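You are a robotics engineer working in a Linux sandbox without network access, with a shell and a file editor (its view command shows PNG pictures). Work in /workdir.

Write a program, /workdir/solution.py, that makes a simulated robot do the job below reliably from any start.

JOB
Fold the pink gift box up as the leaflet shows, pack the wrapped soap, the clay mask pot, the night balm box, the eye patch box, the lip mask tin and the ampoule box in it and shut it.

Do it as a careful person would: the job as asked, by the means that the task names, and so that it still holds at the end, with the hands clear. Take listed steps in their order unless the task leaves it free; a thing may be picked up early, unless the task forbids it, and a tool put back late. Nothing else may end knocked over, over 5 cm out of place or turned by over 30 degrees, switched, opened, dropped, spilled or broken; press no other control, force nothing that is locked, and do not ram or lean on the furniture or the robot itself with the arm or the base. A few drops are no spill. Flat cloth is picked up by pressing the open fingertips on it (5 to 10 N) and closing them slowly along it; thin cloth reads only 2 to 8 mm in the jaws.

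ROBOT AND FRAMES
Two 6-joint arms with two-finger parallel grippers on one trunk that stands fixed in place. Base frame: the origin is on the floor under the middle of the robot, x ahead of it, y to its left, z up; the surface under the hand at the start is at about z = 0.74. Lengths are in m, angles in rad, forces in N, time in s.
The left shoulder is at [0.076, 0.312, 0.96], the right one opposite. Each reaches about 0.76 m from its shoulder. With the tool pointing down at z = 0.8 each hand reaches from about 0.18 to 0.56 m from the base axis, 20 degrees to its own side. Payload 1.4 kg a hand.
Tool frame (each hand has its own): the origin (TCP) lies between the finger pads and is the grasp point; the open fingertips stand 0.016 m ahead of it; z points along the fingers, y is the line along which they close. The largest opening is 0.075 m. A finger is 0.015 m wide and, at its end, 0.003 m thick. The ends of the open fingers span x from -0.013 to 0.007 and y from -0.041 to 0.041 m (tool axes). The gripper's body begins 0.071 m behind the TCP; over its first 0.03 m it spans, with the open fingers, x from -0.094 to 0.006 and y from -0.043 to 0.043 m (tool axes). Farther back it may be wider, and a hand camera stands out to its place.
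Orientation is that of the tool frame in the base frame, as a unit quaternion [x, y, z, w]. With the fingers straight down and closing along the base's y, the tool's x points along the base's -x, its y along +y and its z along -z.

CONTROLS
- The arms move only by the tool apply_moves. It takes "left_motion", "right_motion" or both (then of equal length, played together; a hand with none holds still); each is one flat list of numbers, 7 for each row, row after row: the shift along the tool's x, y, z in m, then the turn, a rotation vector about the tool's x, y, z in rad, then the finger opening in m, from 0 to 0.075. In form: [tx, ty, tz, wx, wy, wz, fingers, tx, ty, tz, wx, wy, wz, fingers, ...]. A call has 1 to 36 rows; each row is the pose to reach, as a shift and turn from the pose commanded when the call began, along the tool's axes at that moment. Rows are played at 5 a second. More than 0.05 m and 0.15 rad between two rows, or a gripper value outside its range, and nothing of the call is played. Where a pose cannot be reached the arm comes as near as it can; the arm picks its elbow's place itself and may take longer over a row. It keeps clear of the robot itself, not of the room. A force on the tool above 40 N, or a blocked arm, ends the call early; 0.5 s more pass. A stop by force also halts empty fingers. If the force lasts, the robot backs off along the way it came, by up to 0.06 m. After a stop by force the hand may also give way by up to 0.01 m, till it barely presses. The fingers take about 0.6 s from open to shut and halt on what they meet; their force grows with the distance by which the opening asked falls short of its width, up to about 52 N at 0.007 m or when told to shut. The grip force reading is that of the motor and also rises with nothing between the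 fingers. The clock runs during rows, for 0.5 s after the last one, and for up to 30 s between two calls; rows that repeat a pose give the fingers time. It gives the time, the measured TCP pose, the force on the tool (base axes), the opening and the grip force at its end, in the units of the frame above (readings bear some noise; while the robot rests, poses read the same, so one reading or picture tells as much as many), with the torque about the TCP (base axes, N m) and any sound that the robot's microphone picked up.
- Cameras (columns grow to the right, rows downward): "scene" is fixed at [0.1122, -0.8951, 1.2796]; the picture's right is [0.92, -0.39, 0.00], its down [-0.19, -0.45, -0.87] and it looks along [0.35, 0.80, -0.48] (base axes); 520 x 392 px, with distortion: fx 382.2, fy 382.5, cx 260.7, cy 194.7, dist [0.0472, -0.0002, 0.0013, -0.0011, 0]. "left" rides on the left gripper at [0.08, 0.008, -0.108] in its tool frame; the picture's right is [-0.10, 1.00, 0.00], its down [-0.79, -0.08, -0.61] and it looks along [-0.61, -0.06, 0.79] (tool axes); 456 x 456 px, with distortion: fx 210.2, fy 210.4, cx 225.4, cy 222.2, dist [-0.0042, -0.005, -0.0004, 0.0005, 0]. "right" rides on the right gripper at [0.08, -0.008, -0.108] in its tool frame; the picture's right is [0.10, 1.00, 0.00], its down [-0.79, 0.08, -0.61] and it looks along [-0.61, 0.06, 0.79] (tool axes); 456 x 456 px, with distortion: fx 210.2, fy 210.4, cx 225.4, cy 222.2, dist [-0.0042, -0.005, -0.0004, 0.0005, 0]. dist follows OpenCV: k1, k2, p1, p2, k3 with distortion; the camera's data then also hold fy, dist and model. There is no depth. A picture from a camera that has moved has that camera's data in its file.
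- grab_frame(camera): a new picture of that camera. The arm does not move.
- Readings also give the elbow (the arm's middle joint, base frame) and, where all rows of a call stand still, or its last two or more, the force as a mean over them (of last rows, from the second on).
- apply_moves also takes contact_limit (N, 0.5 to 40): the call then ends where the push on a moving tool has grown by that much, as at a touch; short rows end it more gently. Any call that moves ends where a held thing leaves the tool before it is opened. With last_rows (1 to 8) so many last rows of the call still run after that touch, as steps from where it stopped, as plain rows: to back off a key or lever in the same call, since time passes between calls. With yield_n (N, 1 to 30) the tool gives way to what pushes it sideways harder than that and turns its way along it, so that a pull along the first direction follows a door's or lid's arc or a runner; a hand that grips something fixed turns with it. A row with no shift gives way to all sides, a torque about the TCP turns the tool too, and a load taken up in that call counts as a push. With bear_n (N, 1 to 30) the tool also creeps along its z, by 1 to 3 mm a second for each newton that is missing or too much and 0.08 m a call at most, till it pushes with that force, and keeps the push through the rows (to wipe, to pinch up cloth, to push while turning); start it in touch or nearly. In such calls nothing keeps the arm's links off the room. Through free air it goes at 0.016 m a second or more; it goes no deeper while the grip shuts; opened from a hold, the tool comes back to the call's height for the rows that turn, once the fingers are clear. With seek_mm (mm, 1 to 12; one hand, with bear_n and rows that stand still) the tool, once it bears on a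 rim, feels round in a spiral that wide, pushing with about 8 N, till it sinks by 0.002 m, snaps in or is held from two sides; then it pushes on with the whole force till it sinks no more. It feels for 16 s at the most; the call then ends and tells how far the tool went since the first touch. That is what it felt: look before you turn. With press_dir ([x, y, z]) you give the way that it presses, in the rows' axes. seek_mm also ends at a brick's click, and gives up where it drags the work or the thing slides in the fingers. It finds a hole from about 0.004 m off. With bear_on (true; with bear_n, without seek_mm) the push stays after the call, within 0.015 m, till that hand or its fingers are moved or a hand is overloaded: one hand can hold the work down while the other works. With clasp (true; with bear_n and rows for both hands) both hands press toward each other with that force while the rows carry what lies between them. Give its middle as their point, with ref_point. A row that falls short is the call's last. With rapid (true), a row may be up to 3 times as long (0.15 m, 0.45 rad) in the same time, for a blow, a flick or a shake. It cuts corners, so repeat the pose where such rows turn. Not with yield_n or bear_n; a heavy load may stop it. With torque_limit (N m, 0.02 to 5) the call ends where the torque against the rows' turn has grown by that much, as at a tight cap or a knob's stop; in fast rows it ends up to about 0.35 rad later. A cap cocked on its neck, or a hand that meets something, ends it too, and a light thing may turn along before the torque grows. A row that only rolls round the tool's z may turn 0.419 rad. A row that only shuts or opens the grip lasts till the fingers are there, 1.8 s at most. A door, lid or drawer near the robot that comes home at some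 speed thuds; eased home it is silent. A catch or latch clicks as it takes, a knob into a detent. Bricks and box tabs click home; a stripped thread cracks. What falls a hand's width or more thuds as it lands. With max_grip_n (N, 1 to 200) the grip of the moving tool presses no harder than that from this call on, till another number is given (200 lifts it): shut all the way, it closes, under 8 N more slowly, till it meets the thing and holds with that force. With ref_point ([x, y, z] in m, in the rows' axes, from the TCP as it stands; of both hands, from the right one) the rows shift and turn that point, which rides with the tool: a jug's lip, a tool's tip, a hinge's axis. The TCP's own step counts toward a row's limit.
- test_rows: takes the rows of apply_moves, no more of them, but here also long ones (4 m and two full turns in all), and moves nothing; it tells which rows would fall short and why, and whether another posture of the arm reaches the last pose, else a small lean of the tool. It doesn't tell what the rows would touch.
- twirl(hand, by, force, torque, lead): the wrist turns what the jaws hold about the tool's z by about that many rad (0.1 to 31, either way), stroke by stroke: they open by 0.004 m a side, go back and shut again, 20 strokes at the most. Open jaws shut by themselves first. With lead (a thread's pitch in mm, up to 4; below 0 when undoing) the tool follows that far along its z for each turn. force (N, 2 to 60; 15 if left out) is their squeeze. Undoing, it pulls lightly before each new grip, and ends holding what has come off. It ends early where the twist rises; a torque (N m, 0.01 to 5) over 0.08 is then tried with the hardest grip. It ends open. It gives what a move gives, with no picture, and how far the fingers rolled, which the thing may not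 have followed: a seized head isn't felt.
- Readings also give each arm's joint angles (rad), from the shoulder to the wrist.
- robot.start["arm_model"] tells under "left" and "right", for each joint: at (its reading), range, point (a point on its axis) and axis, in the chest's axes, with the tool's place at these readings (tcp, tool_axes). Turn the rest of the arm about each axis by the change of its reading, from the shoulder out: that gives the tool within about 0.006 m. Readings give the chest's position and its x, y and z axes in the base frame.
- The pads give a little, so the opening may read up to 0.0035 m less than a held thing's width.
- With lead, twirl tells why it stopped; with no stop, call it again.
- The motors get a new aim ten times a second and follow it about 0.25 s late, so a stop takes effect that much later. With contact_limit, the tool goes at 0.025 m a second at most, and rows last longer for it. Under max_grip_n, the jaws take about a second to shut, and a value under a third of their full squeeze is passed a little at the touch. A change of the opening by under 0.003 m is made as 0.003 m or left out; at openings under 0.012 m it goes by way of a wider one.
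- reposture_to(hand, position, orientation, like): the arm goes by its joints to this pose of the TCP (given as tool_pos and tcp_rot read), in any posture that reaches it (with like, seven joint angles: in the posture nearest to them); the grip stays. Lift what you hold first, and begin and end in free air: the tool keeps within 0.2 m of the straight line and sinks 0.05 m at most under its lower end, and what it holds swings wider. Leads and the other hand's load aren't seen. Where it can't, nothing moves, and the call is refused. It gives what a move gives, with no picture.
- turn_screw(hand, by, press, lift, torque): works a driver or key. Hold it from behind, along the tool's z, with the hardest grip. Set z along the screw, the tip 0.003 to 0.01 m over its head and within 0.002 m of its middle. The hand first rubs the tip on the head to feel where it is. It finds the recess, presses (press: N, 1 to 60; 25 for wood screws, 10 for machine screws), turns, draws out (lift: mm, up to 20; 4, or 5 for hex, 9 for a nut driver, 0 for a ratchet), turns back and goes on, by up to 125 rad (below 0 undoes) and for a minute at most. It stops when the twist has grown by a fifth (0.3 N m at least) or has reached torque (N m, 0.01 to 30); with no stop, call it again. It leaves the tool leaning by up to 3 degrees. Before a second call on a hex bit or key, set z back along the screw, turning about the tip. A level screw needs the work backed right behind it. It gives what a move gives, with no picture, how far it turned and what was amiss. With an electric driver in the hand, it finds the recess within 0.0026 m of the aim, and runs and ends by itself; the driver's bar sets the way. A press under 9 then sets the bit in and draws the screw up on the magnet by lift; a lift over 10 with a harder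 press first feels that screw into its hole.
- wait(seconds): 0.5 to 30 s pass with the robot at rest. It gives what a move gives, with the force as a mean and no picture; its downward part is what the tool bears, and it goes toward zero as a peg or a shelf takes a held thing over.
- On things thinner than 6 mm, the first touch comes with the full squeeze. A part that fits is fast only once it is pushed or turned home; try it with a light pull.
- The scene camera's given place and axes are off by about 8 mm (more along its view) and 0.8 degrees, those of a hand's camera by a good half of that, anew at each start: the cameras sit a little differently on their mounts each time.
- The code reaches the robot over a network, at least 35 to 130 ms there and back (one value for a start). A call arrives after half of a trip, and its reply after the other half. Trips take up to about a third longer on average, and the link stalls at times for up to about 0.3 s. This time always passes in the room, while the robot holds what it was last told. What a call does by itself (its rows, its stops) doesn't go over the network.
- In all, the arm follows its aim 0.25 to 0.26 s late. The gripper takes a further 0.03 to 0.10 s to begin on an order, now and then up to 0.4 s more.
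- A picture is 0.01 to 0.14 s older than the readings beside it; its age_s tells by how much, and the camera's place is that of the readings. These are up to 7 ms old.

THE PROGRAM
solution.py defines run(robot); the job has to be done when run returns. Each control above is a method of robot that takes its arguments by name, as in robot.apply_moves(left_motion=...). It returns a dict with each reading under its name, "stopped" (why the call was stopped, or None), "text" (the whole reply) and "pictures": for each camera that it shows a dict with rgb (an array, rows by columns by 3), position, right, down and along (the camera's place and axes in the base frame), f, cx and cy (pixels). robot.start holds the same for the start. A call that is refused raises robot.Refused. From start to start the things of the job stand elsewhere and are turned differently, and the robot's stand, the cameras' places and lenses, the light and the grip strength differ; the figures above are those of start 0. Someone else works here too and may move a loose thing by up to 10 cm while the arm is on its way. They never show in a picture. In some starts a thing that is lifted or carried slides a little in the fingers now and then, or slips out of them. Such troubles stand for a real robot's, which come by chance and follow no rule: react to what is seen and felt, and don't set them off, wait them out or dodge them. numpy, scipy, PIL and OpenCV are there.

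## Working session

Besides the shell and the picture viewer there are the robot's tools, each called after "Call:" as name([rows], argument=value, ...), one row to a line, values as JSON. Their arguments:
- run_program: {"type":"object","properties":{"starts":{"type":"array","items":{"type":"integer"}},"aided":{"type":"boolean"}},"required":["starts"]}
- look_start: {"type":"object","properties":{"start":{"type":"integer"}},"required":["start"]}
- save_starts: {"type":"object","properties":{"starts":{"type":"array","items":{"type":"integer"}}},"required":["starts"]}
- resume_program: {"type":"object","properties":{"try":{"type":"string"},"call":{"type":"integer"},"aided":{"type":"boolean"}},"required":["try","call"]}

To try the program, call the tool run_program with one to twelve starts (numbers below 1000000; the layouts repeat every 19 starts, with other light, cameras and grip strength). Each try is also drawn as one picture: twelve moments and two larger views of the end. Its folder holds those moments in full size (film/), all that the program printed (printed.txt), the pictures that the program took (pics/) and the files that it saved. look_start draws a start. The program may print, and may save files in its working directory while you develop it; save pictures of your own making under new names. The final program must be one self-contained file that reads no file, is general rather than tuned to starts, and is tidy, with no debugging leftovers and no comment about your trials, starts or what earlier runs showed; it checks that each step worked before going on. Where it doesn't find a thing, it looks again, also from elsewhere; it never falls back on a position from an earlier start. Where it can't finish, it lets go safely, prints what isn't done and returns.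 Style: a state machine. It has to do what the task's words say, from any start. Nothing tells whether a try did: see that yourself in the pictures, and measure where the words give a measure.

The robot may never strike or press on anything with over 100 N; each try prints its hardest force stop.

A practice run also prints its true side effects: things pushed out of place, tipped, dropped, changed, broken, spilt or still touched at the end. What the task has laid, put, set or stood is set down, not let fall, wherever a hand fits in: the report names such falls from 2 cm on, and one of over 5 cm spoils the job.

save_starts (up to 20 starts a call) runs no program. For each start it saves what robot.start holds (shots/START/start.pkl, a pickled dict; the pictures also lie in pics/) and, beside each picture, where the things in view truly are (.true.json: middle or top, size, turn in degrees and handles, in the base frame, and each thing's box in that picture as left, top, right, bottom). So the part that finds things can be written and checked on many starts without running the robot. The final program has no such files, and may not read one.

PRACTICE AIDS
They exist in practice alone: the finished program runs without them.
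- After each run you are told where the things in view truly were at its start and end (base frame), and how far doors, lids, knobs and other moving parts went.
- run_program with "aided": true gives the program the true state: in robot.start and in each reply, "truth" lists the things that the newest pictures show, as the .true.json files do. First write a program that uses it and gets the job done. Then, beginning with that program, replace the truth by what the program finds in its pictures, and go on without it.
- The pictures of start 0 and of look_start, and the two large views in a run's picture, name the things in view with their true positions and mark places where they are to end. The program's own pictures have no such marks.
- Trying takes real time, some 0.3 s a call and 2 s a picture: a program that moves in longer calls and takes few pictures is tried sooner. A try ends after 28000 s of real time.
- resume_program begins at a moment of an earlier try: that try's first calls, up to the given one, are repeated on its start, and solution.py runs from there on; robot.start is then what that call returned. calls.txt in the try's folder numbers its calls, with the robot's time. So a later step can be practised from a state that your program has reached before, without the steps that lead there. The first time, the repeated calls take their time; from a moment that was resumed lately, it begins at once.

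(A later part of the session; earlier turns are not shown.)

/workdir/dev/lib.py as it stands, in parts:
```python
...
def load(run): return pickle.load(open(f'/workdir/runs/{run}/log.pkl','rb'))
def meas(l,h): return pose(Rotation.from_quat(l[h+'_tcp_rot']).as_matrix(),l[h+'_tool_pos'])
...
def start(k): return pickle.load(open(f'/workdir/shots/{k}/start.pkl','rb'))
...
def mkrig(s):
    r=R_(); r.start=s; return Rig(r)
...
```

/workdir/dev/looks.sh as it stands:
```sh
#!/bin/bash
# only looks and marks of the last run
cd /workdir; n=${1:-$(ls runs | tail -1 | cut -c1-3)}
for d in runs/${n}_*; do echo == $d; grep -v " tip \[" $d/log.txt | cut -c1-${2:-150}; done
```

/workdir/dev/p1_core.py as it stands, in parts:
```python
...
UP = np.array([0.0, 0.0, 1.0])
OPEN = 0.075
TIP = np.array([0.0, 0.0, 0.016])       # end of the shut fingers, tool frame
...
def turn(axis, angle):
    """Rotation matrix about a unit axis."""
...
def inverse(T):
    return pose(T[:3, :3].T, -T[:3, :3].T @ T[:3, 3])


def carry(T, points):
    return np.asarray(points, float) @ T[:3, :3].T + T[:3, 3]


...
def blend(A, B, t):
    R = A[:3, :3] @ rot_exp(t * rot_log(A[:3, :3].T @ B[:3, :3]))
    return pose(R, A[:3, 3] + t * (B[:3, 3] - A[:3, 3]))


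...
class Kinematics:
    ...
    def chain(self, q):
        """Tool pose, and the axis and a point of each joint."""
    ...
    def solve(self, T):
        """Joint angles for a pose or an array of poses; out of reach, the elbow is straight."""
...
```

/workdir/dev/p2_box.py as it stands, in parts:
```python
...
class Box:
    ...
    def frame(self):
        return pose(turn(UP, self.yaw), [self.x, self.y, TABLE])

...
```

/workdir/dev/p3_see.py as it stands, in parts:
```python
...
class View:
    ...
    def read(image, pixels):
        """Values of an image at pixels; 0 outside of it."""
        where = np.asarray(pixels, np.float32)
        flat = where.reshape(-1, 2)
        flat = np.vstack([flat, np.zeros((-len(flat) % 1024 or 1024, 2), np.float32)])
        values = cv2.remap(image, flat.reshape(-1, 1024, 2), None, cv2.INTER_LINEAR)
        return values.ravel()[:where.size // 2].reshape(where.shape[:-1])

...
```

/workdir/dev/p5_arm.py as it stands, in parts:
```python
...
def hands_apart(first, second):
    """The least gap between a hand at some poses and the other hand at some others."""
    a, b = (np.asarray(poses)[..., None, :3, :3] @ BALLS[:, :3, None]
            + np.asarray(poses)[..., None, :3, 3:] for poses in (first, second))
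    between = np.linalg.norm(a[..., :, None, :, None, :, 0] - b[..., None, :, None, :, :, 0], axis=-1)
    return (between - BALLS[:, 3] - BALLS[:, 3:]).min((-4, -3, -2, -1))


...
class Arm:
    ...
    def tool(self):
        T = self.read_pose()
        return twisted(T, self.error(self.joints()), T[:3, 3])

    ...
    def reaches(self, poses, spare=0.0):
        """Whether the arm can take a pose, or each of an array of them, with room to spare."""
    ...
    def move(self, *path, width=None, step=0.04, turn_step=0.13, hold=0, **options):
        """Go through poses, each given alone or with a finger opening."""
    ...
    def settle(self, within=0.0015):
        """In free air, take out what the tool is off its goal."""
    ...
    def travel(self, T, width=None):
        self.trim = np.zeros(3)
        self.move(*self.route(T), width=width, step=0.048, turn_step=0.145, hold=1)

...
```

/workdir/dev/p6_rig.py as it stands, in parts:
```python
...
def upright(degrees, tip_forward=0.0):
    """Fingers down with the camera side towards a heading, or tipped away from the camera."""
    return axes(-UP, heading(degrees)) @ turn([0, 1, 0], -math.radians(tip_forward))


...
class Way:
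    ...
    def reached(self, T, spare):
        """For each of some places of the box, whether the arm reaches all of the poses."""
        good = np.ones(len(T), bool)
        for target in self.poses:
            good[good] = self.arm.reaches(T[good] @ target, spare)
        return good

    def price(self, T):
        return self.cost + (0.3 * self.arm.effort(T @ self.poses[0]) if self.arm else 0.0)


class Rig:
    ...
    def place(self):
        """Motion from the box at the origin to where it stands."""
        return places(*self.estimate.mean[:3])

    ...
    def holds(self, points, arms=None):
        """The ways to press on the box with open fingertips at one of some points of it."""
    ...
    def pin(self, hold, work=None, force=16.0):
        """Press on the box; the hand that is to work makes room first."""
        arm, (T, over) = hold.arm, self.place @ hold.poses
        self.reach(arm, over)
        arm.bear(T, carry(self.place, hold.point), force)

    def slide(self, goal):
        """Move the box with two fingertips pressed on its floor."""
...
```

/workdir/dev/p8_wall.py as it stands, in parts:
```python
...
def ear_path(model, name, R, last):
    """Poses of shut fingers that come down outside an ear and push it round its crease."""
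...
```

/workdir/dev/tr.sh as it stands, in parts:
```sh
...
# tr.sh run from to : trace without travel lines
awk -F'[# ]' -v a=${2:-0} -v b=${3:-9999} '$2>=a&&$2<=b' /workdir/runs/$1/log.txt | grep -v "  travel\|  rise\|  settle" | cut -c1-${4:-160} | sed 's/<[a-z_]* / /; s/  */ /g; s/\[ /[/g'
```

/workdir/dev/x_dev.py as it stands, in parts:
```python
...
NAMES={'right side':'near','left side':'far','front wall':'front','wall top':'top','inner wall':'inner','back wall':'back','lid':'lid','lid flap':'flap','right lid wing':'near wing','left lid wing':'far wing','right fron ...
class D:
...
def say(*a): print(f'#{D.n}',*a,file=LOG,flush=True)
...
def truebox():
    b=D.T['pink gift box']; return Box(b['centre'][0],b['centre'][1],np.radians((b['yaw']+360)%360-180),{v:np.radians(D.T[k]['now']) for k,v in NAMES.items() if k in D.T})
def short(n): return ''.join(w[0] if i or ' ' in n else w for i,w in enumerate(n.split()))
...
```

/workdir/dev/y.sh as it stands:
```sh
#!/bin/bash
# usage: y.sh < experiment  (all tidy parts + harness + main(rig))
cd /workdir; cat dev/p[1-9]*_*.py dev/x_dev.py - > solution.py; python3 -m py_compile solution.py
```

```bash
cd /workdir; sed 's/<[a-z_]* / /; s/  */ /g; s/\[ /[/g' runs/034_start0/log.txt | sed 's/flap=[0-9]*//; s/nw=[0-9]* //; s/fw=[0-9]* //; s/inner=[0-9]* //' | cut -c1-170
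```

```text
#440 FOLD near back ear
#441 travel r tip [355 -330 83] err [-1 -1 1] w 74.9 g 0 F [-2 0 1] [356 -327 0 y16 t0] near=66 far=71 ffe=-1 fbe=-1
#442 bear r tip [355 -330 15] err [-1 -1 1] w 74.9 g 0 F [0 0 2] [356 -327 0 y16 t0] near=66 far=71 top=1 ffe=-1 fbe=-1
#443 settle r tip [356 -330 13] err [0 -1 -1] w 74.9 g 0 F [-3 0 1] [356 -327 0 y16 t0] near=66 far=71 top=1 ffe=-1 fbe=-1
#444 lean r tip [355 -328 -1] err [-1 -4 3] w 74.6 g 0 F [3 -3 15] [356 -327 0 y16 t0] near=66 far=71 top=1 ffe=-1 fbe=-1
#445 slide r tip [347 -281 0] err [2 -20 3] w 74.9 g 0 F [1 -6 14] [350 -291 0 y17 t0] near=66 far=71 top=1 ffe=-1 fbe=-1
#446 slide r tip [341 -238 0] err [3 -21 3] w 74.9 g 0 F [-1 -5 11] [344 -253 0 y18 t0] near=66 far=71 top=1 ffe=-1
#447 lift_off r tip [342 -238 12] err [1 0 -3] w 74.9 g 0 F [0 0 -3] [344 -251 0 y18 t0] near=66 far=71 top=1 ffe=-1
#448 rise r tip [346 -236 96] err [5 1 -4] w 74.9 g 0 F [0 0 -2] [344 -251 0 y18 t0] near=66 far=71 top=1 ffe=-1
#449 travel r tip [365 -226 139] err [2 1 -1] w 74.9 g 0 F [-4 -2 0] [344 -251 0 y18 t0] near=66 far=71 top=1 ffe=-1 fbe=-1
#451 LOOK good True 0.44 at 0.341 -0.249 18 err [-3.8 3.5 -0. ] near 65/66 far 72/71 inner 67/65 flap 75/75? nw 75/72? fw 73/73? 0.2s
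#452 travel r tip [262 -379 197] err [2 1 -3] w 74.9 g 0 F [4 -1 0] [344 -251 0 y18 t0] near=66 far=71  fbe=-1
#453 travel l tip [314 -163 83] err [1 0 2] w 74.9 g 0 F [-6 9 0] [344 -251 0 y18 t0] near=66 far=71 top=1 ffe=-1
#454 bear l tip [313 -163 17] err [0 1 4] w 74.9 g 0 F [0 1 2] [344 -251 0 y18 t0] near=66 far=71 top=1 ffe=-1
#455 settle l tip [314 -163 13] err [1 0 0] w 74.9 g 0 F [-4 7 2] [344 -251 0 y18 t0] near=66 far=71 top=1 ffe=-1
#456 lean l tip [311 -162 -1] err [7 -15 17] w 74.9 g 0 F [0 1 25] [344 -251 0 y18 t0] near=66 far=71 top=1 ffe=-1
#457 lean l tip [312 -162 0] err [8 -16 18] w 74.9 g 0 F [-1 2 21] [344 -251 0 y18 t0] near=66 far=71 top=1 ffe=-1
#458 travel r tip [245 -395 87] err [-2 0 0] w 0.0 g 36 F [1 -1 2] [344 -251 0 y18 t0] near=66 far=71 top=1 ffe=-1
#459 fold_ear r tip [245 -395 17] err [-2 -1 0] w 0.0 g 36 F [1 0 3] [344 -251 0 y18 t0] near=66 top=1 ffe=-1
#460 fold_ear r tip [273 -317 27] err [-2 -2 -2] w 0.0 g 36 F [2 -2 -2] [344 -251 0 y18 t0] near=61 far=71 top=1 ffe=-1 nbe=148
#461 fold_ear r tip [273 -317 26] err [-2 -2 -2] w 0.0 g 36 F [3 -2 -3] [344 -251 0 y18 t0] near=61 far=71 top=1 ffe=-1 nbe=147
#462 fold_ear r tip [302 -349 100] err [4 -2 -4] w 0.0 g 36 F [1 1 -2] [344 -251 0 y18 t0] near=61 far=71 top=1 ffe=-1 nbe=81
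#463 lift_off l tip [312 -164 12] err [1 -1 -3] w 74.9 g 0 F [3 -6 -2] [344 -251 0 y18 t0] near=61 far=71 top=1 ffe=-1 nbe=81
#464 rise l tip [314 -168 97] err [3 -5 -3] w 74.9 g 0 F [0 0 -2] [344 -251 0 y18 t0] near=61 top=1 ffe=-1 nbe=81
#465 rise l tip [308 -157 118] err [1 -3 -2] w 74.9 g 0 F [5 -8 0] [344 -251 0 y18 t0] near=61 top=1 ffe=-1 nbe=81
#466 travel l tip [261 379 200] err [1 -1 0] w 74.9 g 0 F [4 1 0] [344 -251 0 y18 t0] near=61 far=71  nbe=81 fbe=-1
#467 travel r tip [334 -338 137] err [1 2 -3] w 74.9 g 0 F [1 0 -2] [344 -251 0 y18 t0] near=61 far=71  nbe=81 fbe=-1
#469 LOOK good True 0.42 at 0.342 -0.250 18 err [-2.7 2.8 -0.2] near 65/61 far 72/71 inner 67/65? flap 75/75 nw 74/72 fw 73/73 nbe 79/81 0.6s
#469 SNAP
#469 FOLD far back ear
#470 travel r tip [261 -379 197] err [1 1 -3] w 74.9 g 0 F [2 1 -2] [344 -251 0 y18 t0] near=61 far=71  nbe=81 fbe=-1
#471 travel l tip [314 -163 83] err [0 1 2] w 74.9 g 0 F [-5 9 0] [344 -251 0 y18 t0] near=61 far=71 top=1 ffe=-1 nbe=81
#472 bear l tip [315 -163 16] err [0 2 3] w 74.9 g 0 F [1 0 2] [344 -251 0 y18 t0] near=61 far=71 top=1 ffe=-1 nbe=81
#473 settle l tip [315 -165 14] err [1 0 0] w 74.9 g 0 F [-5 8 1] [344 -251 0 y18 t0] near=61 far=71 top=1 ffe=-1 nbe=81
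#474 lean l tip [312 -162 -1] err [7 -14 17] w 74.9 g 0 F [0 0 24] [344 -251 0 y18 t0] near=61 far=71 top=1 ffe=-1 nbe=81
#475 lean l tip [313 -163 0] err [8 -15 18] w 74.9 g 0 F [0 -1 22] [344 -251 0 y18 t0] near=61 far=71 top=1 ffe=-1 nbe=81
#476 travel r tip [495 -312 87] err [-3 2 0] w 0.0 g 38 F [-7 -1 0] [344 -251 0 y18 t0] near=61 far=71 top=1 ffe=-1 fbe=-1
#477 fold_ear r tip [496 -313 18] err [-2 1 2] w 0.0 g 38 F [0 0 2] [344 -251 0 y18 t0] near=61 far=71 top=1 ffe=-1 fbe=-1
#478 fold_ear r tip [438 -267 27] err [7 -1 0] w 0.0 g 39 F [-4 -2 1] [344 -251 0 y18 t0] near=61 far=110 top=1 ffe=-1 fbe=2
#479 settle r tip [434 -267 26] err [2 -1 -1] w 0.0 g 38 F [6 0 -2] [344 -251 0 y18 t0] near=61 far=119 top=1 ffe=-1 fbe=2
#480 fold_ear r tip [434 -267 26] err [2 -1 -1] w 0.0 g 39 F [6 0 -1] [344 -251 0 y18 t0] near=61 far=119 top=1 ffe=-1 fbe=2
#481 fold_ear r tip [430 -303 97] err [0 3 -4] w 0.0 g 38 F [2 0 -2] [344 -251 0 y18 t0] near=61 far=73 top=1 ffe=-1
#482 lift_off l tip [313 -164 2] err [1 -1 -14] w 74.9 g 0 F [0 1 14] [344 -251 0 y18 t0] near=61 far=73 top=1 ffe=-1
#482 SHORT n: row 2 (row 2: the arm would meet the other arm; short by 0.005 m and 0.017 rad)
#482 TROUBLE the left hand was stopped: out of reach
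#483 let_go l tip [313 -164 2] err [0 0 0] w 74.9 g 0 F [-1 1 14] [344 -251 0 y18 t0] near=61 far=73 top=1 ffe=-1
#484 let_go l tip [306 -146 57] err [-3 6 -33] w 74.9 g 0 F [2 -4 -2] [342 -247 0 y18 t0] near=61 far=73 top=1 ffe=-1
#484 SHORT n: row 4 (row 4: the arm can't take that pose from this posture; short by 0.017 m and 0.14 rad)
#485 let_go l tip [304 -141 59] err [-2 4 2] w 74.9 g 0 F [3 -4 -2] [342 -247 0 y18 t0] near=61 far=73 top=1 ffe=-1
#486 let_go l tip [306 -146 66] err [1 -5 -51] w 74.9 g 0 F [-1 3 2] [342 -247 0 y18 t0] near=61 far=73 top=1 ffe=-1
#486 SHORT n: row 2 (row 2: the arm can't take that pose from this posture; short by 0.028 m and 0.052 rad)
#487 let_go l tip [305 -144 66] err [-1 2 0] w 74.9 g 0 F [-1 3 2] [342 -247 0 y18 t0] near=61 far=73 top=1 ffe=-1
#488 let_go l tip [304 -142 67] err [-1 -2 -59] w 74.9 g 0 F [0 2 0] [342 -247 0 y18 t0] near=61 far=73 top=1 ffe=-1
#488 SHORT n: row 2 (row 2: the arm can't take that pose from this posture; short by 0.028 m and 0.052 rad)
#489 let_go r tip [426 -303 98] err [0 1 0] w 74.6 g 0 F [-1 0 -1] [342 -247 0 y18 t0] near=61 far=73 top=1 ffe=-1
#490 let_go r tip [425 -297 156] err [3 -5 0] w 74.6 g 0 F [-5 1 -1] [342 -247 0 y18 t0] near=61 far=73 top=1 ffe=-1
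#490 SNAP
#490 FOLD far front ear
#491 rise l tip [290 -116 118] err [0 0 -2] w 74.9 g 0 F [1 -2 -1] [342 -247 0 y18 t0] near=61 far=73 top=1 ffe=-1
#492 travel l tip [291 -112 118] err [31 -492 -82] w 74.9 g 0 F [-1 1 -2] [342 -247 0 y18 t0] near=61 far=73 top=1 ffe=-1
#492 SHORT n: row 1 (row 1: the arm would meet the other arm; short by 0.023 m and 0.035 rad)
#492 TROUBLE the left hand was stopped: out of reach
#493 let_go l tip [292 -112 119] err [0 -1 1] w 74.9 g 0 F [-1 1 -3] [342 -247 0 y18 t0] near=61 far=73 top=1 ffe=-1
#494 let_go l tip [294 -116 147] err [4 -9 -31] w 74.9 g 0 F [-4 6 0] [342 -247 0 y18 t0] far=73 top=1 ffe=-1 nbe=81
#494 SHORT n: row 2 (row 2: joint 4 at its end (1 is at the shoulder); short by 0.005 m and 0.017 rad)
#495 let_go l tip [292 -111 147] err [-3 5 0] w 74.9 g 0 F [-1 1 1] [342 -247 0 y18 t0] far=73 top=1 ffe=-1 nbe=81
#496 let_go l tip [291 -109 147] err [-2 3 -60] w 74.9 g 0 F [2 -4 1] [342 -247 0 y18 t0] far=73 top=1 ffe=-1 nbe=81
#496 SHORT n: row 2 (row 2: joint 4 at its end (1 is at the shoulder); short by 0.028 m and 0.052 rad)
#497 let_go l tip [291 -109 147] err [0 0 0] w 74.9 g 0 F [2 -3 0] [342 -247 0 y18 t0] far=73 top=1 ffe=-1 nbe=81
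#498 let_go l tip [291 -109 147] err [0 -2 -60] w 74.9 g 0 F [3 -6 1] [342 -247 0 y18 t0] far=73 top=1 ffe=-1 nbe=81
#498 SHORT n: row 2 (row 2: joint 4 at its end (1 is at the shoulder); short by 0.028 m and 0.035 rad)
#499 let_go r tip [423 -294 158] err [0 0 0] w 74.6 g 0 F [-3 0 0] [342 -247 0 y18 t0] far=73 top=1 ffe=-1 nbe=81
#500 let_go r tip [422 -294 184] err [0 -1 -34] w 74.6 g 0 F [0 -1 -1] [342 -247 0 y18 t0] near=61 far=73 top=1 ffe=-1
#500 SHORT an: row 2 (row 2: the arm would meet the other arm; short by 0.031 m and 0.0 rad)
#501 let_go r tip [422 -294 184] err [-1 0 0] w 74.6 g 0 F [0 0 -1] [342 -247 0 y18 t0] near=61 far=73 top=1 ffe=-1
#502 let_go r tip [422 -294 184] err [0 -1 -60] w 74.6 g 0 F [1 0 -2] [342 -247 0 y18 t0] near=61 far=73 top=1 ffe=-1
#502 SHORT an: row 2 (row 2: the arm would meet the other arm; short by 0.03 m and 0.0 rad)
#503 let_go r tip [422 -294 184] err [0 0 0] w 74.6 g 0 F [1 0 -2] [342 -247 0 y18 t0] near=61 far=73 top=1 ffe=-1
#504 let_go r tip [422 -294 184] err [0 -1 -60] w 74.6 g 0 F [1 -1 -1] [342 -247 0 y18 t0] near=61 far=73 top=1 ffe=-1
#504 SHORT an: row 2 (row 2: the arm would meet the other arm; short by 0.03 m and 0.0 rad)
#504 SNAP
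#504 FOLD near front ear
#505 travel l tip [290 -108 147] err [30 -488 -53] w 74.9 g 0 F [4 -5 0] [342 -247 0 y18 t0] near=61 far=73 top=1 ffe=-1
#505 SHORT n: row 1 (row 1: the arm would meet the other arm; short by 0.024 m and 0.052 rad)
#505 TROUBLE the left hand was stopped: out of reach
#506 let_go l tip [290 -108 147] err [0 0 0] w 74.9 g 0 F [2 -4 0] [342 -247 0 y18 t0] near=61 far=73 top=1 ffe=-1
#507 let_go l tip [290 -107 149] err [0 -2 -58] w 74.9 g 0 F [4 -9 1] [342 -247 0 y18 t0] near=61 far=73 top=1 ffe=-1
#507 SHORT n: row 2 (row 2: joint 4 at its end (1 is at the shoulder); short by 0.026 m and 0.035 rad)
#508 let_go l tip [290 -107 149] err [0 0 0] w 74.9 g 0 F [5 -7 1] [342 -247 0 y18 t0] near=61 far=73 top=1 ffe=-1
#509 let_go l tip [289 -106 151] err [0 -2 -58] w 74.9 g 0 F [1 -2 -2] [342 -247 0 y18 t0] far=73 top=1 ffe=-1 nbe=81
#509 SHORT n: row 2 (row 2: joint 4 at its end (1 is at the shoulder); short by 0.028 m and 0.035 rad)
#510 let_go l tip [289 -106 152] err [0 0 1] w 74.9 g 0 F [4 -7 1] [342 -247 0 y18 t0] far=73 top=1 ffe=-1 nbe=81
#511 let_go l tip [289 -105 154] err [0 -2 -57] w 74.9 g 0 F [2 -2 -2] [342 -247 0 y18 t0] far=73 top=1 ffe=-1 nbe=81
#511 SHORT n: row 2 (row 2: joint 4 at its end (1 is at the shoulder); short by 0.027 m and 0.035 rad)
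#512 let_go r tip [422 -294 185] err [0 0 0] w 74.6 g 0 F [1 1 0] [342 -247 0 y18 t0] far=73 top=1 ffe=-1 nbe=81
#513 let_go r tip [427 -294 246] err [5 -1 1] w 74.6 g 0 F [-5 1 -1] [342 -247 0 y18 t0] near=61 far=73 top=1 ffe=-1 nbe=81
#513 SNAP
```

View /workdir/runs/034_start0/film.png

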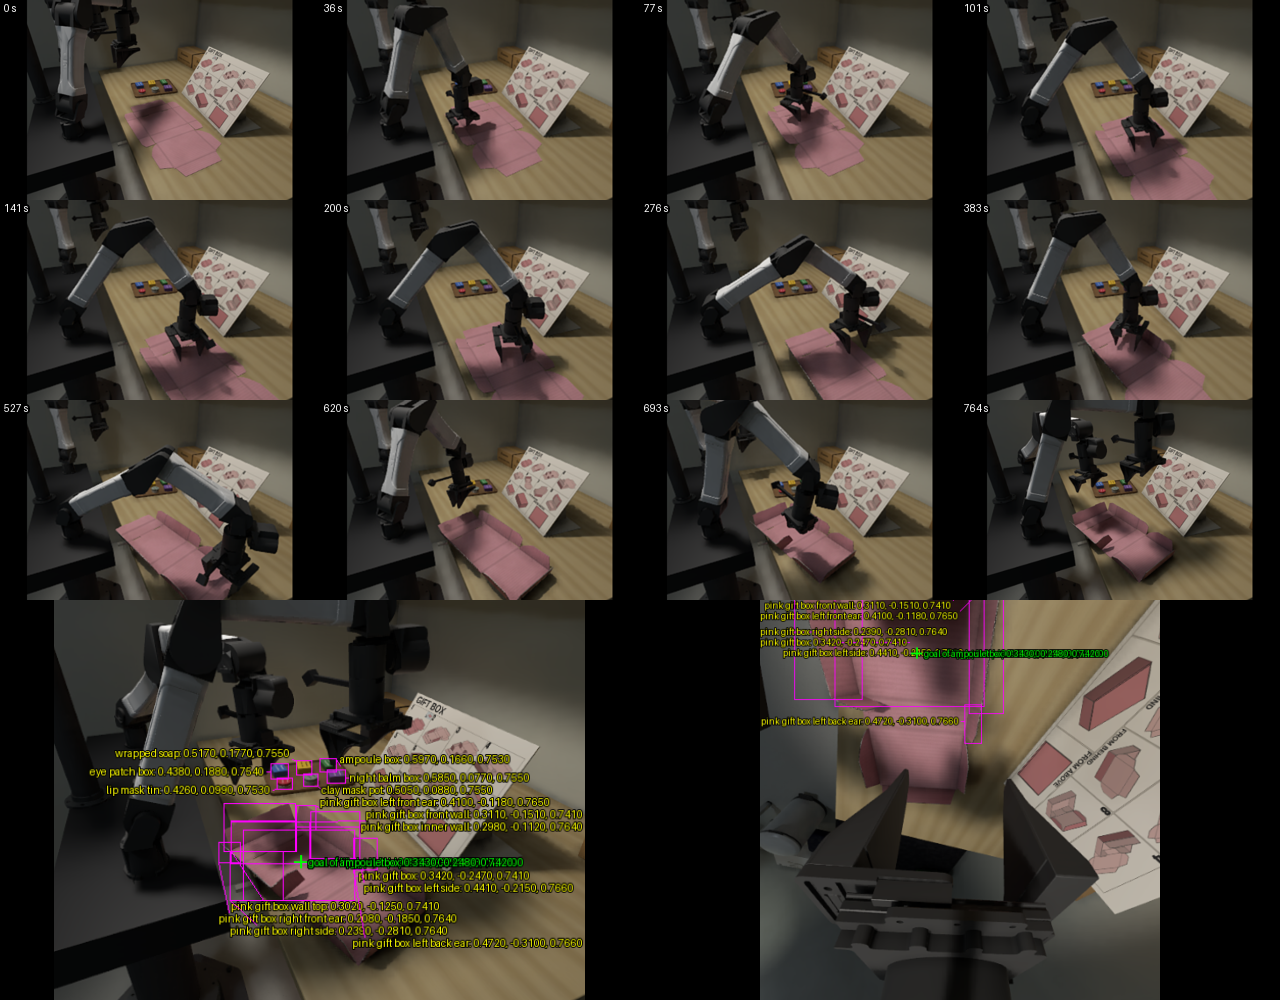

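```bash
cd /workdir; cat >> dev/x_dev.py <<'E'
def tv(*names):
    inv={v:k for k,v in NAMES.items()}
    return ' '.join(f"{short(n)}={D.T[inv[n]]['now']:.1f}{'' if inv[n] in D.fresh else '?'}" for n in names if inv[n] in D.T)
def local(arm):
    return (carry(inverse(truebox().frame()),carry(arm.tool(),TIP))*1000+[0,2,0]).round().astype(int)
E
dev/y.sh <<'E'
RESUME=('032_start0',440)
def main(rig,extra):
    name='far back ear'; arm=rig.right
    rig.slide(np.array([0.35,-0.25,np.radians(16)]))
    hold=min([h for h in rig.holds([(-0.04,0.09)],[rig.left]) if h.reached(rig.place[None],0)[0]],key=lambda h:h.price(rig.place))
    rig.pin(hold)
    for leanout in (0,28):
        R=turn([0,1,0],np.radians(leanout))@upright(90,0)
        path=rig.place@np.array(ear_path(rig.model,name,R,60))
        say('REACH',arm.reaches(path))
        arm.travel(path[0],0); arm.move(path[1],step=0.02,hold=1); arm.settle(0.003)
        for T in [blend(path[1],path[2],t) for t in (0.33,0.66,1)]+list(path[3:9]):
            arm.move(T); say('S',local(arm),tv('far',name,'back','lid'))
        arm.move(*path[8:0:-1],path[0]); say('S',local(arm),tv('far',name,'back','lid'))
E
```

```text
(no output)
```

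Call:
resume_program(try="032_start0", call=440, aided=true)

```text
start 0: the program ran to its end; ended at 687 s after 30 calls; force stops 0; side effects: gift box front is still touched; picture: runs/035_start0/film.png
truly, at the start (base frame, m): pink gift box middle [0.423, -0.202, 0.741], turned -176.0 degrees; wrapped soap middle [0.517, 0.177, 0.755], turned -103.0 degrees; pink gift box inside top [0.423, -0.203, 0.742], turned -176.0 degrees; clay mask pot middle [0.505, 0.088, 0.755], turned -86.0 degrees; night balm box middle [0.585, 0.077, 0.755], turned -104.0 degrees; eye patch box middle [0.438, 0.188, 0.754], turned -94.0 degrees; lip mask tin middle [0.426, 0.099, 0.753], turned -107.0 degrees; ampoule box middle [0.597, 0.166, 0.753], turned -95.0 degrees; pink gift box right front ear middle [0.294, -0.11, 0.741], turned to -0.0 degrees (shut 90.0, open 0.0); pink gift box inner wall middle [0.411, -0.045, 0.741], turned to -0.0 degrees (shut 90.0, open 0.0); pink gift box wall top middle [0.414, -0.073, 0.741], turned to -0.0 degrees (shut 90.0, open 0.0); pink gift box front wall middle [0.416, -0.101, 0.741], turned to -0.0 degrees (shut 90.0, open 0.0); pink gift box right side middle [0.301, -0.211, 0.741], turned to 0.0 degrees (shut 90.0, open 0.0); pink gift box right back ear middle [0.309, -0.31, 0.741], turned to 0.0 degrees (shut 90.0, open 0.0); pink gift box left front ear middle [0.537, -0.092, 0.741], turned to -0.0 degrees (shut 90.0, open 0.0); pink gift box back wall middle [0.43, -0.302, 0.741], turned to -0.0 degrees (shut 90.0, open 0.0)
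truly, at the end (base frame, m): pink gift box middle [0.35, -0.258, 0.741], turned -163.0 degrees; wrapped soap middle [0.517, 0.177, 0.755], turned -103.0 degrees; pink gift box inside top [0.351, -0.259, 0.742], turned -163.0 degrees; clay mask pot middle [0.505, 0.088, 0.755], turned -86.0 degrees; night balm box middle [0.585, 0.077, 0.755], turned -104.0 degrees; eye patch box middle [0.438, 0.188, 0.754], turned -94.0 degrees; lip mask tin middle [0.426, 0.099, 0.753], turned -107.0 degrees; ampoule box middle [0.597, 0.166, 0.753], turned -95.0 degrees; pink gift box front wall middle [0.321, -0.161, 0.741], turned to -0.0 degrees (shut 90.0, open 0.0); pink gift box right front ear middle [0.219, -0.192, 0.764], turned to -0.1 degrees (shut 90.0, open 0.0); pink gift box wall top middle [0.312, -0.134, 0.741], turned to 0.9 degrees (shut 90.0, open 0.0); pink gift box inner wall middle [0.309, -0.122, 0.764], turned to 64.9 degrees (shut 90.0, open 0.0); pink gift box left back ear middle [0.479, -0.323, 0.766], turned to 1.2 degrees (shut 90.0, open 0.0); pink gift box right side middle [0.248, -0.289, 0.765], turned to 65.7 degrees (shut 90.0, open 0.0); pink gift box left lid wing middle [0.504, -0.421, 0.76], turned to 72.7 degrees (shut 90.0, open 0.0); pink gift box left side middle [0.45, -0.227, 0.766], turned to 72.4 degrees (shut 90.0, open 0.0)
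truly, parts that move: pink gift box right front ear turns from 90 (shut) to 0 (open) degrees: -0 at the start, -0.1 to -0 on the way, -0.1 at the end; pink gift box inner wall turns from 90 (shut) to 0 (open) degrees: -0 at the start, -0 to 65.8 on the way, 64.9 at the end; pink gift box wall top turns from 90 (shut) to 0 (open) degrees: -0 at the start, -0 to 0.9 on the way, 0.9 at the end; pink gift box front wall turns from 90 (shut) to 0 (open) degrees: -0 at the start, -0 to 0.4 on the way, -0 at the end; pink gift box right side turns from 90 (shut) to 0 (open) degrees: 0 at the start, 0 to 65.8 on the way, 65.7 at the end; pink gift box right back ear turns from 90 (shut) to 0 (open) degrees: 0 at the start, 0 to 0.1 on the way, 0.1 at the end; pink gift box left front ear turns from 90 (shut) to 0 (open) degrees: -0 at the start, -1.1 to -0 on the way, -1.1 at the end; pink gift box back wall turns from 90 (shut) to 0 (open) degrees: -0 at the start, -0.8 to -0 on the way, -0.8 at the end
```

```bash
cd /workdir; dev/looks.sh 035
```

```text
== runs/035_start0
#451 LOOK good True 0.44 at 0.347 -0.257 17 err [-3.4  3.4  0.1] near 66/66 far 72/71 inner 67/65 flap 75/75? nw 74/72? fw 73/73? 0.2s
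#457 REACH [ True  True  True  True  True  True  True  True  True  True  True  True  True  True]
#460 S [ 116 -102   14] far=73.4 fbe=3.7 back=-0.0 lid=-0.0?
#461 S [ 108 -103   16] far=82.1 fbe=5.4 back=-0.0 lid=-0.0?
#462 S [  98 -103   17] far=90.8 fbe=8.7 back=-0.0 lid=-0.0?
#463 S [  96 -104   18] far=92.5 fbe=8.9 back=-0.1 lid=-0.0?
#464 S [  94 -103   19] far=93.6 fbe=9.6 back=-0.1 lid=-0.0?
#465 S [  91 -103   20] far=96.1 fbe=10.7 back=-0.1 lid=-0.0?
#466 S [  89 -103   21] far=97.5 fbe=11.1 back=-0.1 lid=-0.0?
#467 S [  87 -102   22] far=99.7 fbe=11.1 back=-0.6 lid=-0.0?
#468 S [  86 -101   22] far=100.7 fbe=11.2 back=-0.8 lid=-0.0?
#469 S [ 132 -106   81] far=72.4 fbe=1.2 back=-0.8? lid=-0.0?
#469 REACH [False False False False False False False False False False False False False False]
#470 SHORT an: row 6 (row 6: joint 4 at its end (1 is at the shoulder); short by 0.003 m and 0.052 rad)
#470 TROUBLE the right hand was stopped: out of reach
```

```bash
cd /workdir; cat > dev/t14.py <<'E'
exec(open('/workdir/dev/lib.py').read())
L=load('034_start0'); rig=mkrig(L[0]['start'])
for n in (481,482,486,492,500,505):
    l=L[n]['last']; A,B=meas(l,'left'),meas(l,'right')
    print(n,'gap',hands_apart([A],[B]).round(3))
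    for h,T in (('left',A),('right',B)): print('  ',h,'x',T[:3,0].round(2),'z',T[:3,2].round(2),'wrist',carry(T,rig.arms[h].kin.wrist),'elbow',l[h+'_elbow'],np.degrees(l[h+'_joint angles']).round())
print(L[482]['last']['text'][:600]); print(np.degrees(rig.left.kin.range).round().tolist())
E
python3 dev/t14.py
```

```text
481 gap 0.006
   left x [-0.29  0.92 -0.25] z [ 0.07 -0.24 -0.97] wrist [ 0.312 -0.159  0.928] elbow [0.1859, 0.07, 1.065] [ 61.  67.   0.  52.  47.  87. -11.]
   right x [-0.29  0.92 -0.27] z [ 0.11 -0.24 -0.96] wrist [ 0.427 -0.299  1.026] elbow [0.187, -0.3, 1.201] [  0.  24.   0. 103.  46. 104.  72.]
482 gap 0.004
   left x [-0.29  0.92 -0.26] z [ 0.07 -0.25 -0.97] wrist [ 0.313 -0.16   0.929] elbow [0.1859, 0.07, 1.065] [ 61.  67.   0.  52.  47.  87. -11.]
   right x [-0.29  0.92 -0.26] z [ 0.09 -0.24 -0.97] wrist [ 0.425 -0.3    1.027] elbow [0.187, -0.3, 1.201] [  0.  24.   0. 103.  47. 104.  72.]
486 gap 0.016
   left x [-0.3   0.95 -0.11] z [ 0.03 -0.11 -0.99] wrist [ 0.315 -0.168  0.992] elbow [0.192, 0.058, 1.0239] [ 61.  76.   0.  19.  80.  88. -11.]
   right x [-0.29  0.92 -0.26] z [ 0.09 -0.25 -0.96] wrist [ 0.425 -0.3    1.027] elbow [0.187, -0.3, 1.202] [  0.  24.   0. 103.  47. 104.  72.]
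492 gap 0.041
   left x [-0.31  0.95 -0.08] z [ 0.01 -0.08 -1.  ] wrist [ 0.302 -0.138  1.043] elbow [0.1779, 0.087, 1.1011] [ 61.  58.   0.  42.  75.  88. -11.]
   right x [-0.3   0.95 -0.02] z [ 0.02 -0.01 -1.  ] wrist [ 0.436 -0.333  1.082] elbow [0.1871, -0.3111, 1.2011] [-5. 24.  0. 90. 65. 91. 67.]
500 gap 0.04
   left x [-0.31  0.95 -0.06] z [ 0.01 -0.06 -1.  ] wrist [ 0.302 -0.139  1.071] elbow [0.1819, 0.0789, 1.0849] [ 61.  62.   0.  28.  87.  89. -11.]
   right x [-0.3   0.95 -0.02] z [ 0.01 -0.02 -1.  ] wrist [ 0.436 -0.333  1.108] elbow [0.185, -0.311, 1.2021] [-5. 23.  0. 85. 71. 91. 67.]
505 gap 0.04
   left x [-0.31  0.95 -0.06] z [ 0.01 -0.06 -1.  ] wrist [ 0.302 -0.139  1.072] elbow [0.1819, 0.0789, 1.0849] [ 61.  62.   0.  28.  87.  89. -11.]
   right x [-0.3   0.95 -0.02] z [ 0.01 -0.01 -1.  ] wrist [ 0.436 -0.333  1.109] elbow [0.1841, -0.311, 1.202] [-5. 23.  0. 85. 71. 91. 67.]
time: 725.2
left_tool_pos: [0.312, -0.1599, 0.7571]
left_tcp_rot: [0.587, 0.8, -0.078, 0.103]
left_force: [-0.3, 0.6, 14.0]
left_ft_torque: [-0.05, -0.06, -0.06]
left_gripper_width: 0.0749
left_grip_force: 0.1
left_joint angles: [1.068, 1.161, 0.0, 0.908, 0.82, 1.517, -0.19]
left_elbow: [0.1859, 0.07, 1.065]
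left hand out of reach, approached as far as the arm can: row 2 (row 2: the arm would meet the other arm; short by 0.005 m and 0.017 rad)
right_tool_pos: [0.4279, -0.3, 0.8549]
right_tcp_rot: [0.585, 0.8, -0.071, 0.11]
right_force: [2.1, 1.1, -1.8]
right_ft_torque: [0.0, -0.09, -0.07]
righ
[[-148.0, 173.0], [-88.0, 118.0], [2.0, 175.0], [-88.0, 88.0], [2.0, 178.0], [-118.0, 118.0]]
```

```bash
cd /workdir
cat > dev/t15.py <<'E'
exec(open('/workdir/dev/lib.py').read())
from scipy.optimize import least_squares
data=pickle.load(open('/workdir/v/avoid.pkl','rb')); rig=mkrig(start(0)); L,R=rig.left,rig.right
G=load('034_start0')
for n in (482,492,500,502,505): l=G[n]['last']; data+=[(meas(l,'left'),np.array([meas(l,'right')]*36),OPEN,0,5)]*3
def frame(arm,T):
    k=arm.kin; a=(k.solve(T)-k.SQUARE)*k.sense; h=np.array([np.cos(a[0]),np.sin(a[0]),0]); p=a[1]+a[2]+a[3]
    d=-UP*np.cos(p)+h*np.sin(p)*SG; f=h*np.cos(p)*1+UP*np.sin(p)*SG
    W=carry(T,k.wrist); e=k.shoulder+k.links[0]*np.exp(1j*a[1]); E=k.base+h*e.imag+UP*e.real
    return W,d,f,E
SG=-1
T=data[0][0]; W,d,f,E=frame(L,T); print(d,T[:3,2],W-0.074*d,L.kin.chain(L.kin.solve(T))[2][2:4],E)
pre=[(frame(L,TL),frame(R,TR[min(k,35)]),TL,TR[min(k,35)],wl,wr,k) for TL,TR,wl,wr,k in data]
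def balls(fr,T,w,p):
    W,d,f,E=fr; J=W-0.074*d
    P=[carry(T,[-0.005,w/2,-0.02]),carry(T,[-0.005,-w/2,-0.02]),carry(T,[-0.044,0,-0.1]),carry(T,[0.065,0,-0.1]),W,W+p[0]*f+p[1]*d,J,J+0.35*(E-J)+0.0*UP,J+0.7*(E-J)]
    return np.array(P),np.array([p[2],p[2],p[3],p[4],p[5],p[6],p[7],p[8],p[8]])
def gaps(p,arg=False):
    o=[]
    for fl,fr,TL,TR,wl,wr,k in pre:
        a,ra=balls(fl,TL,wl,p); b,rb=balls(fr,TR,wr,p); g=np.linalg.norm(a[:,None]-b[None],axis=2)-ra[:,None]-rb[None]
        o.append(tuple(int(i) for i in np.unravel_index(g.argmin(),g.shape)) if arg else g.min())
    return o if arg else np.array(o)
K=np.array([x[-1] for x in pre]); p0=np.array([0.05,0,0.02,0.05,0.025,0.05,0.05,0.05,0.05])
def res(p):
    g=gaps(p)+0.006*(K<36); g=np.where(K==36,np.minimum(g,0),np.where(K==0,np.maximum(g,0),g)); return np.r_[np.where(g>0,2.5*g,g)/0.005,(p-p0)/0.02]
f=least_squares(res,p0,loss='soft_l1'); print(f.x); g=gaps(f.x)[K<36]*1000+6; print(np.percentile(g,[0,10,25,50,75,90,98,100]).round()); print(g[-15::3].round(),gaps(f.x,True)[-15::3])
import collections; print(collections.Counter(tuple(sorted(a)) for a,k in zip(gaps(f.x,True),K) if k<36).most_common())
E
python3 dev/t15.py
```

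```text
[ 0.299 -0.436 -0.849] [ 0.314 -0.426 -0.849] [ 0.316 -0.074  0.991] [[ 0.192  0.107  1.115]
 [ 0.316 -0.074  0.991]] [0.192 0.107 1.115]
[ 0.077  0.009  0.013 -0.007  0.044  0.03   0.033  0.056  0.054]
[-42. -12.  -8.  -2.   1.   4.   8.   9.]
[-18.   4.   4.   3.   3.] [(5, 3), (5, 3), (5, 3), (5, 3), (5, 3)]
[((5, 5), 43), ((4, 5), 30), ((5, 6), 26), ((3, 5), 19), ((2, 3), 8), ((3, 3), 6), ((6, 7), 5), ((6, 6), 2), ((3, 4), 2), ((0, 1), 2)]
```

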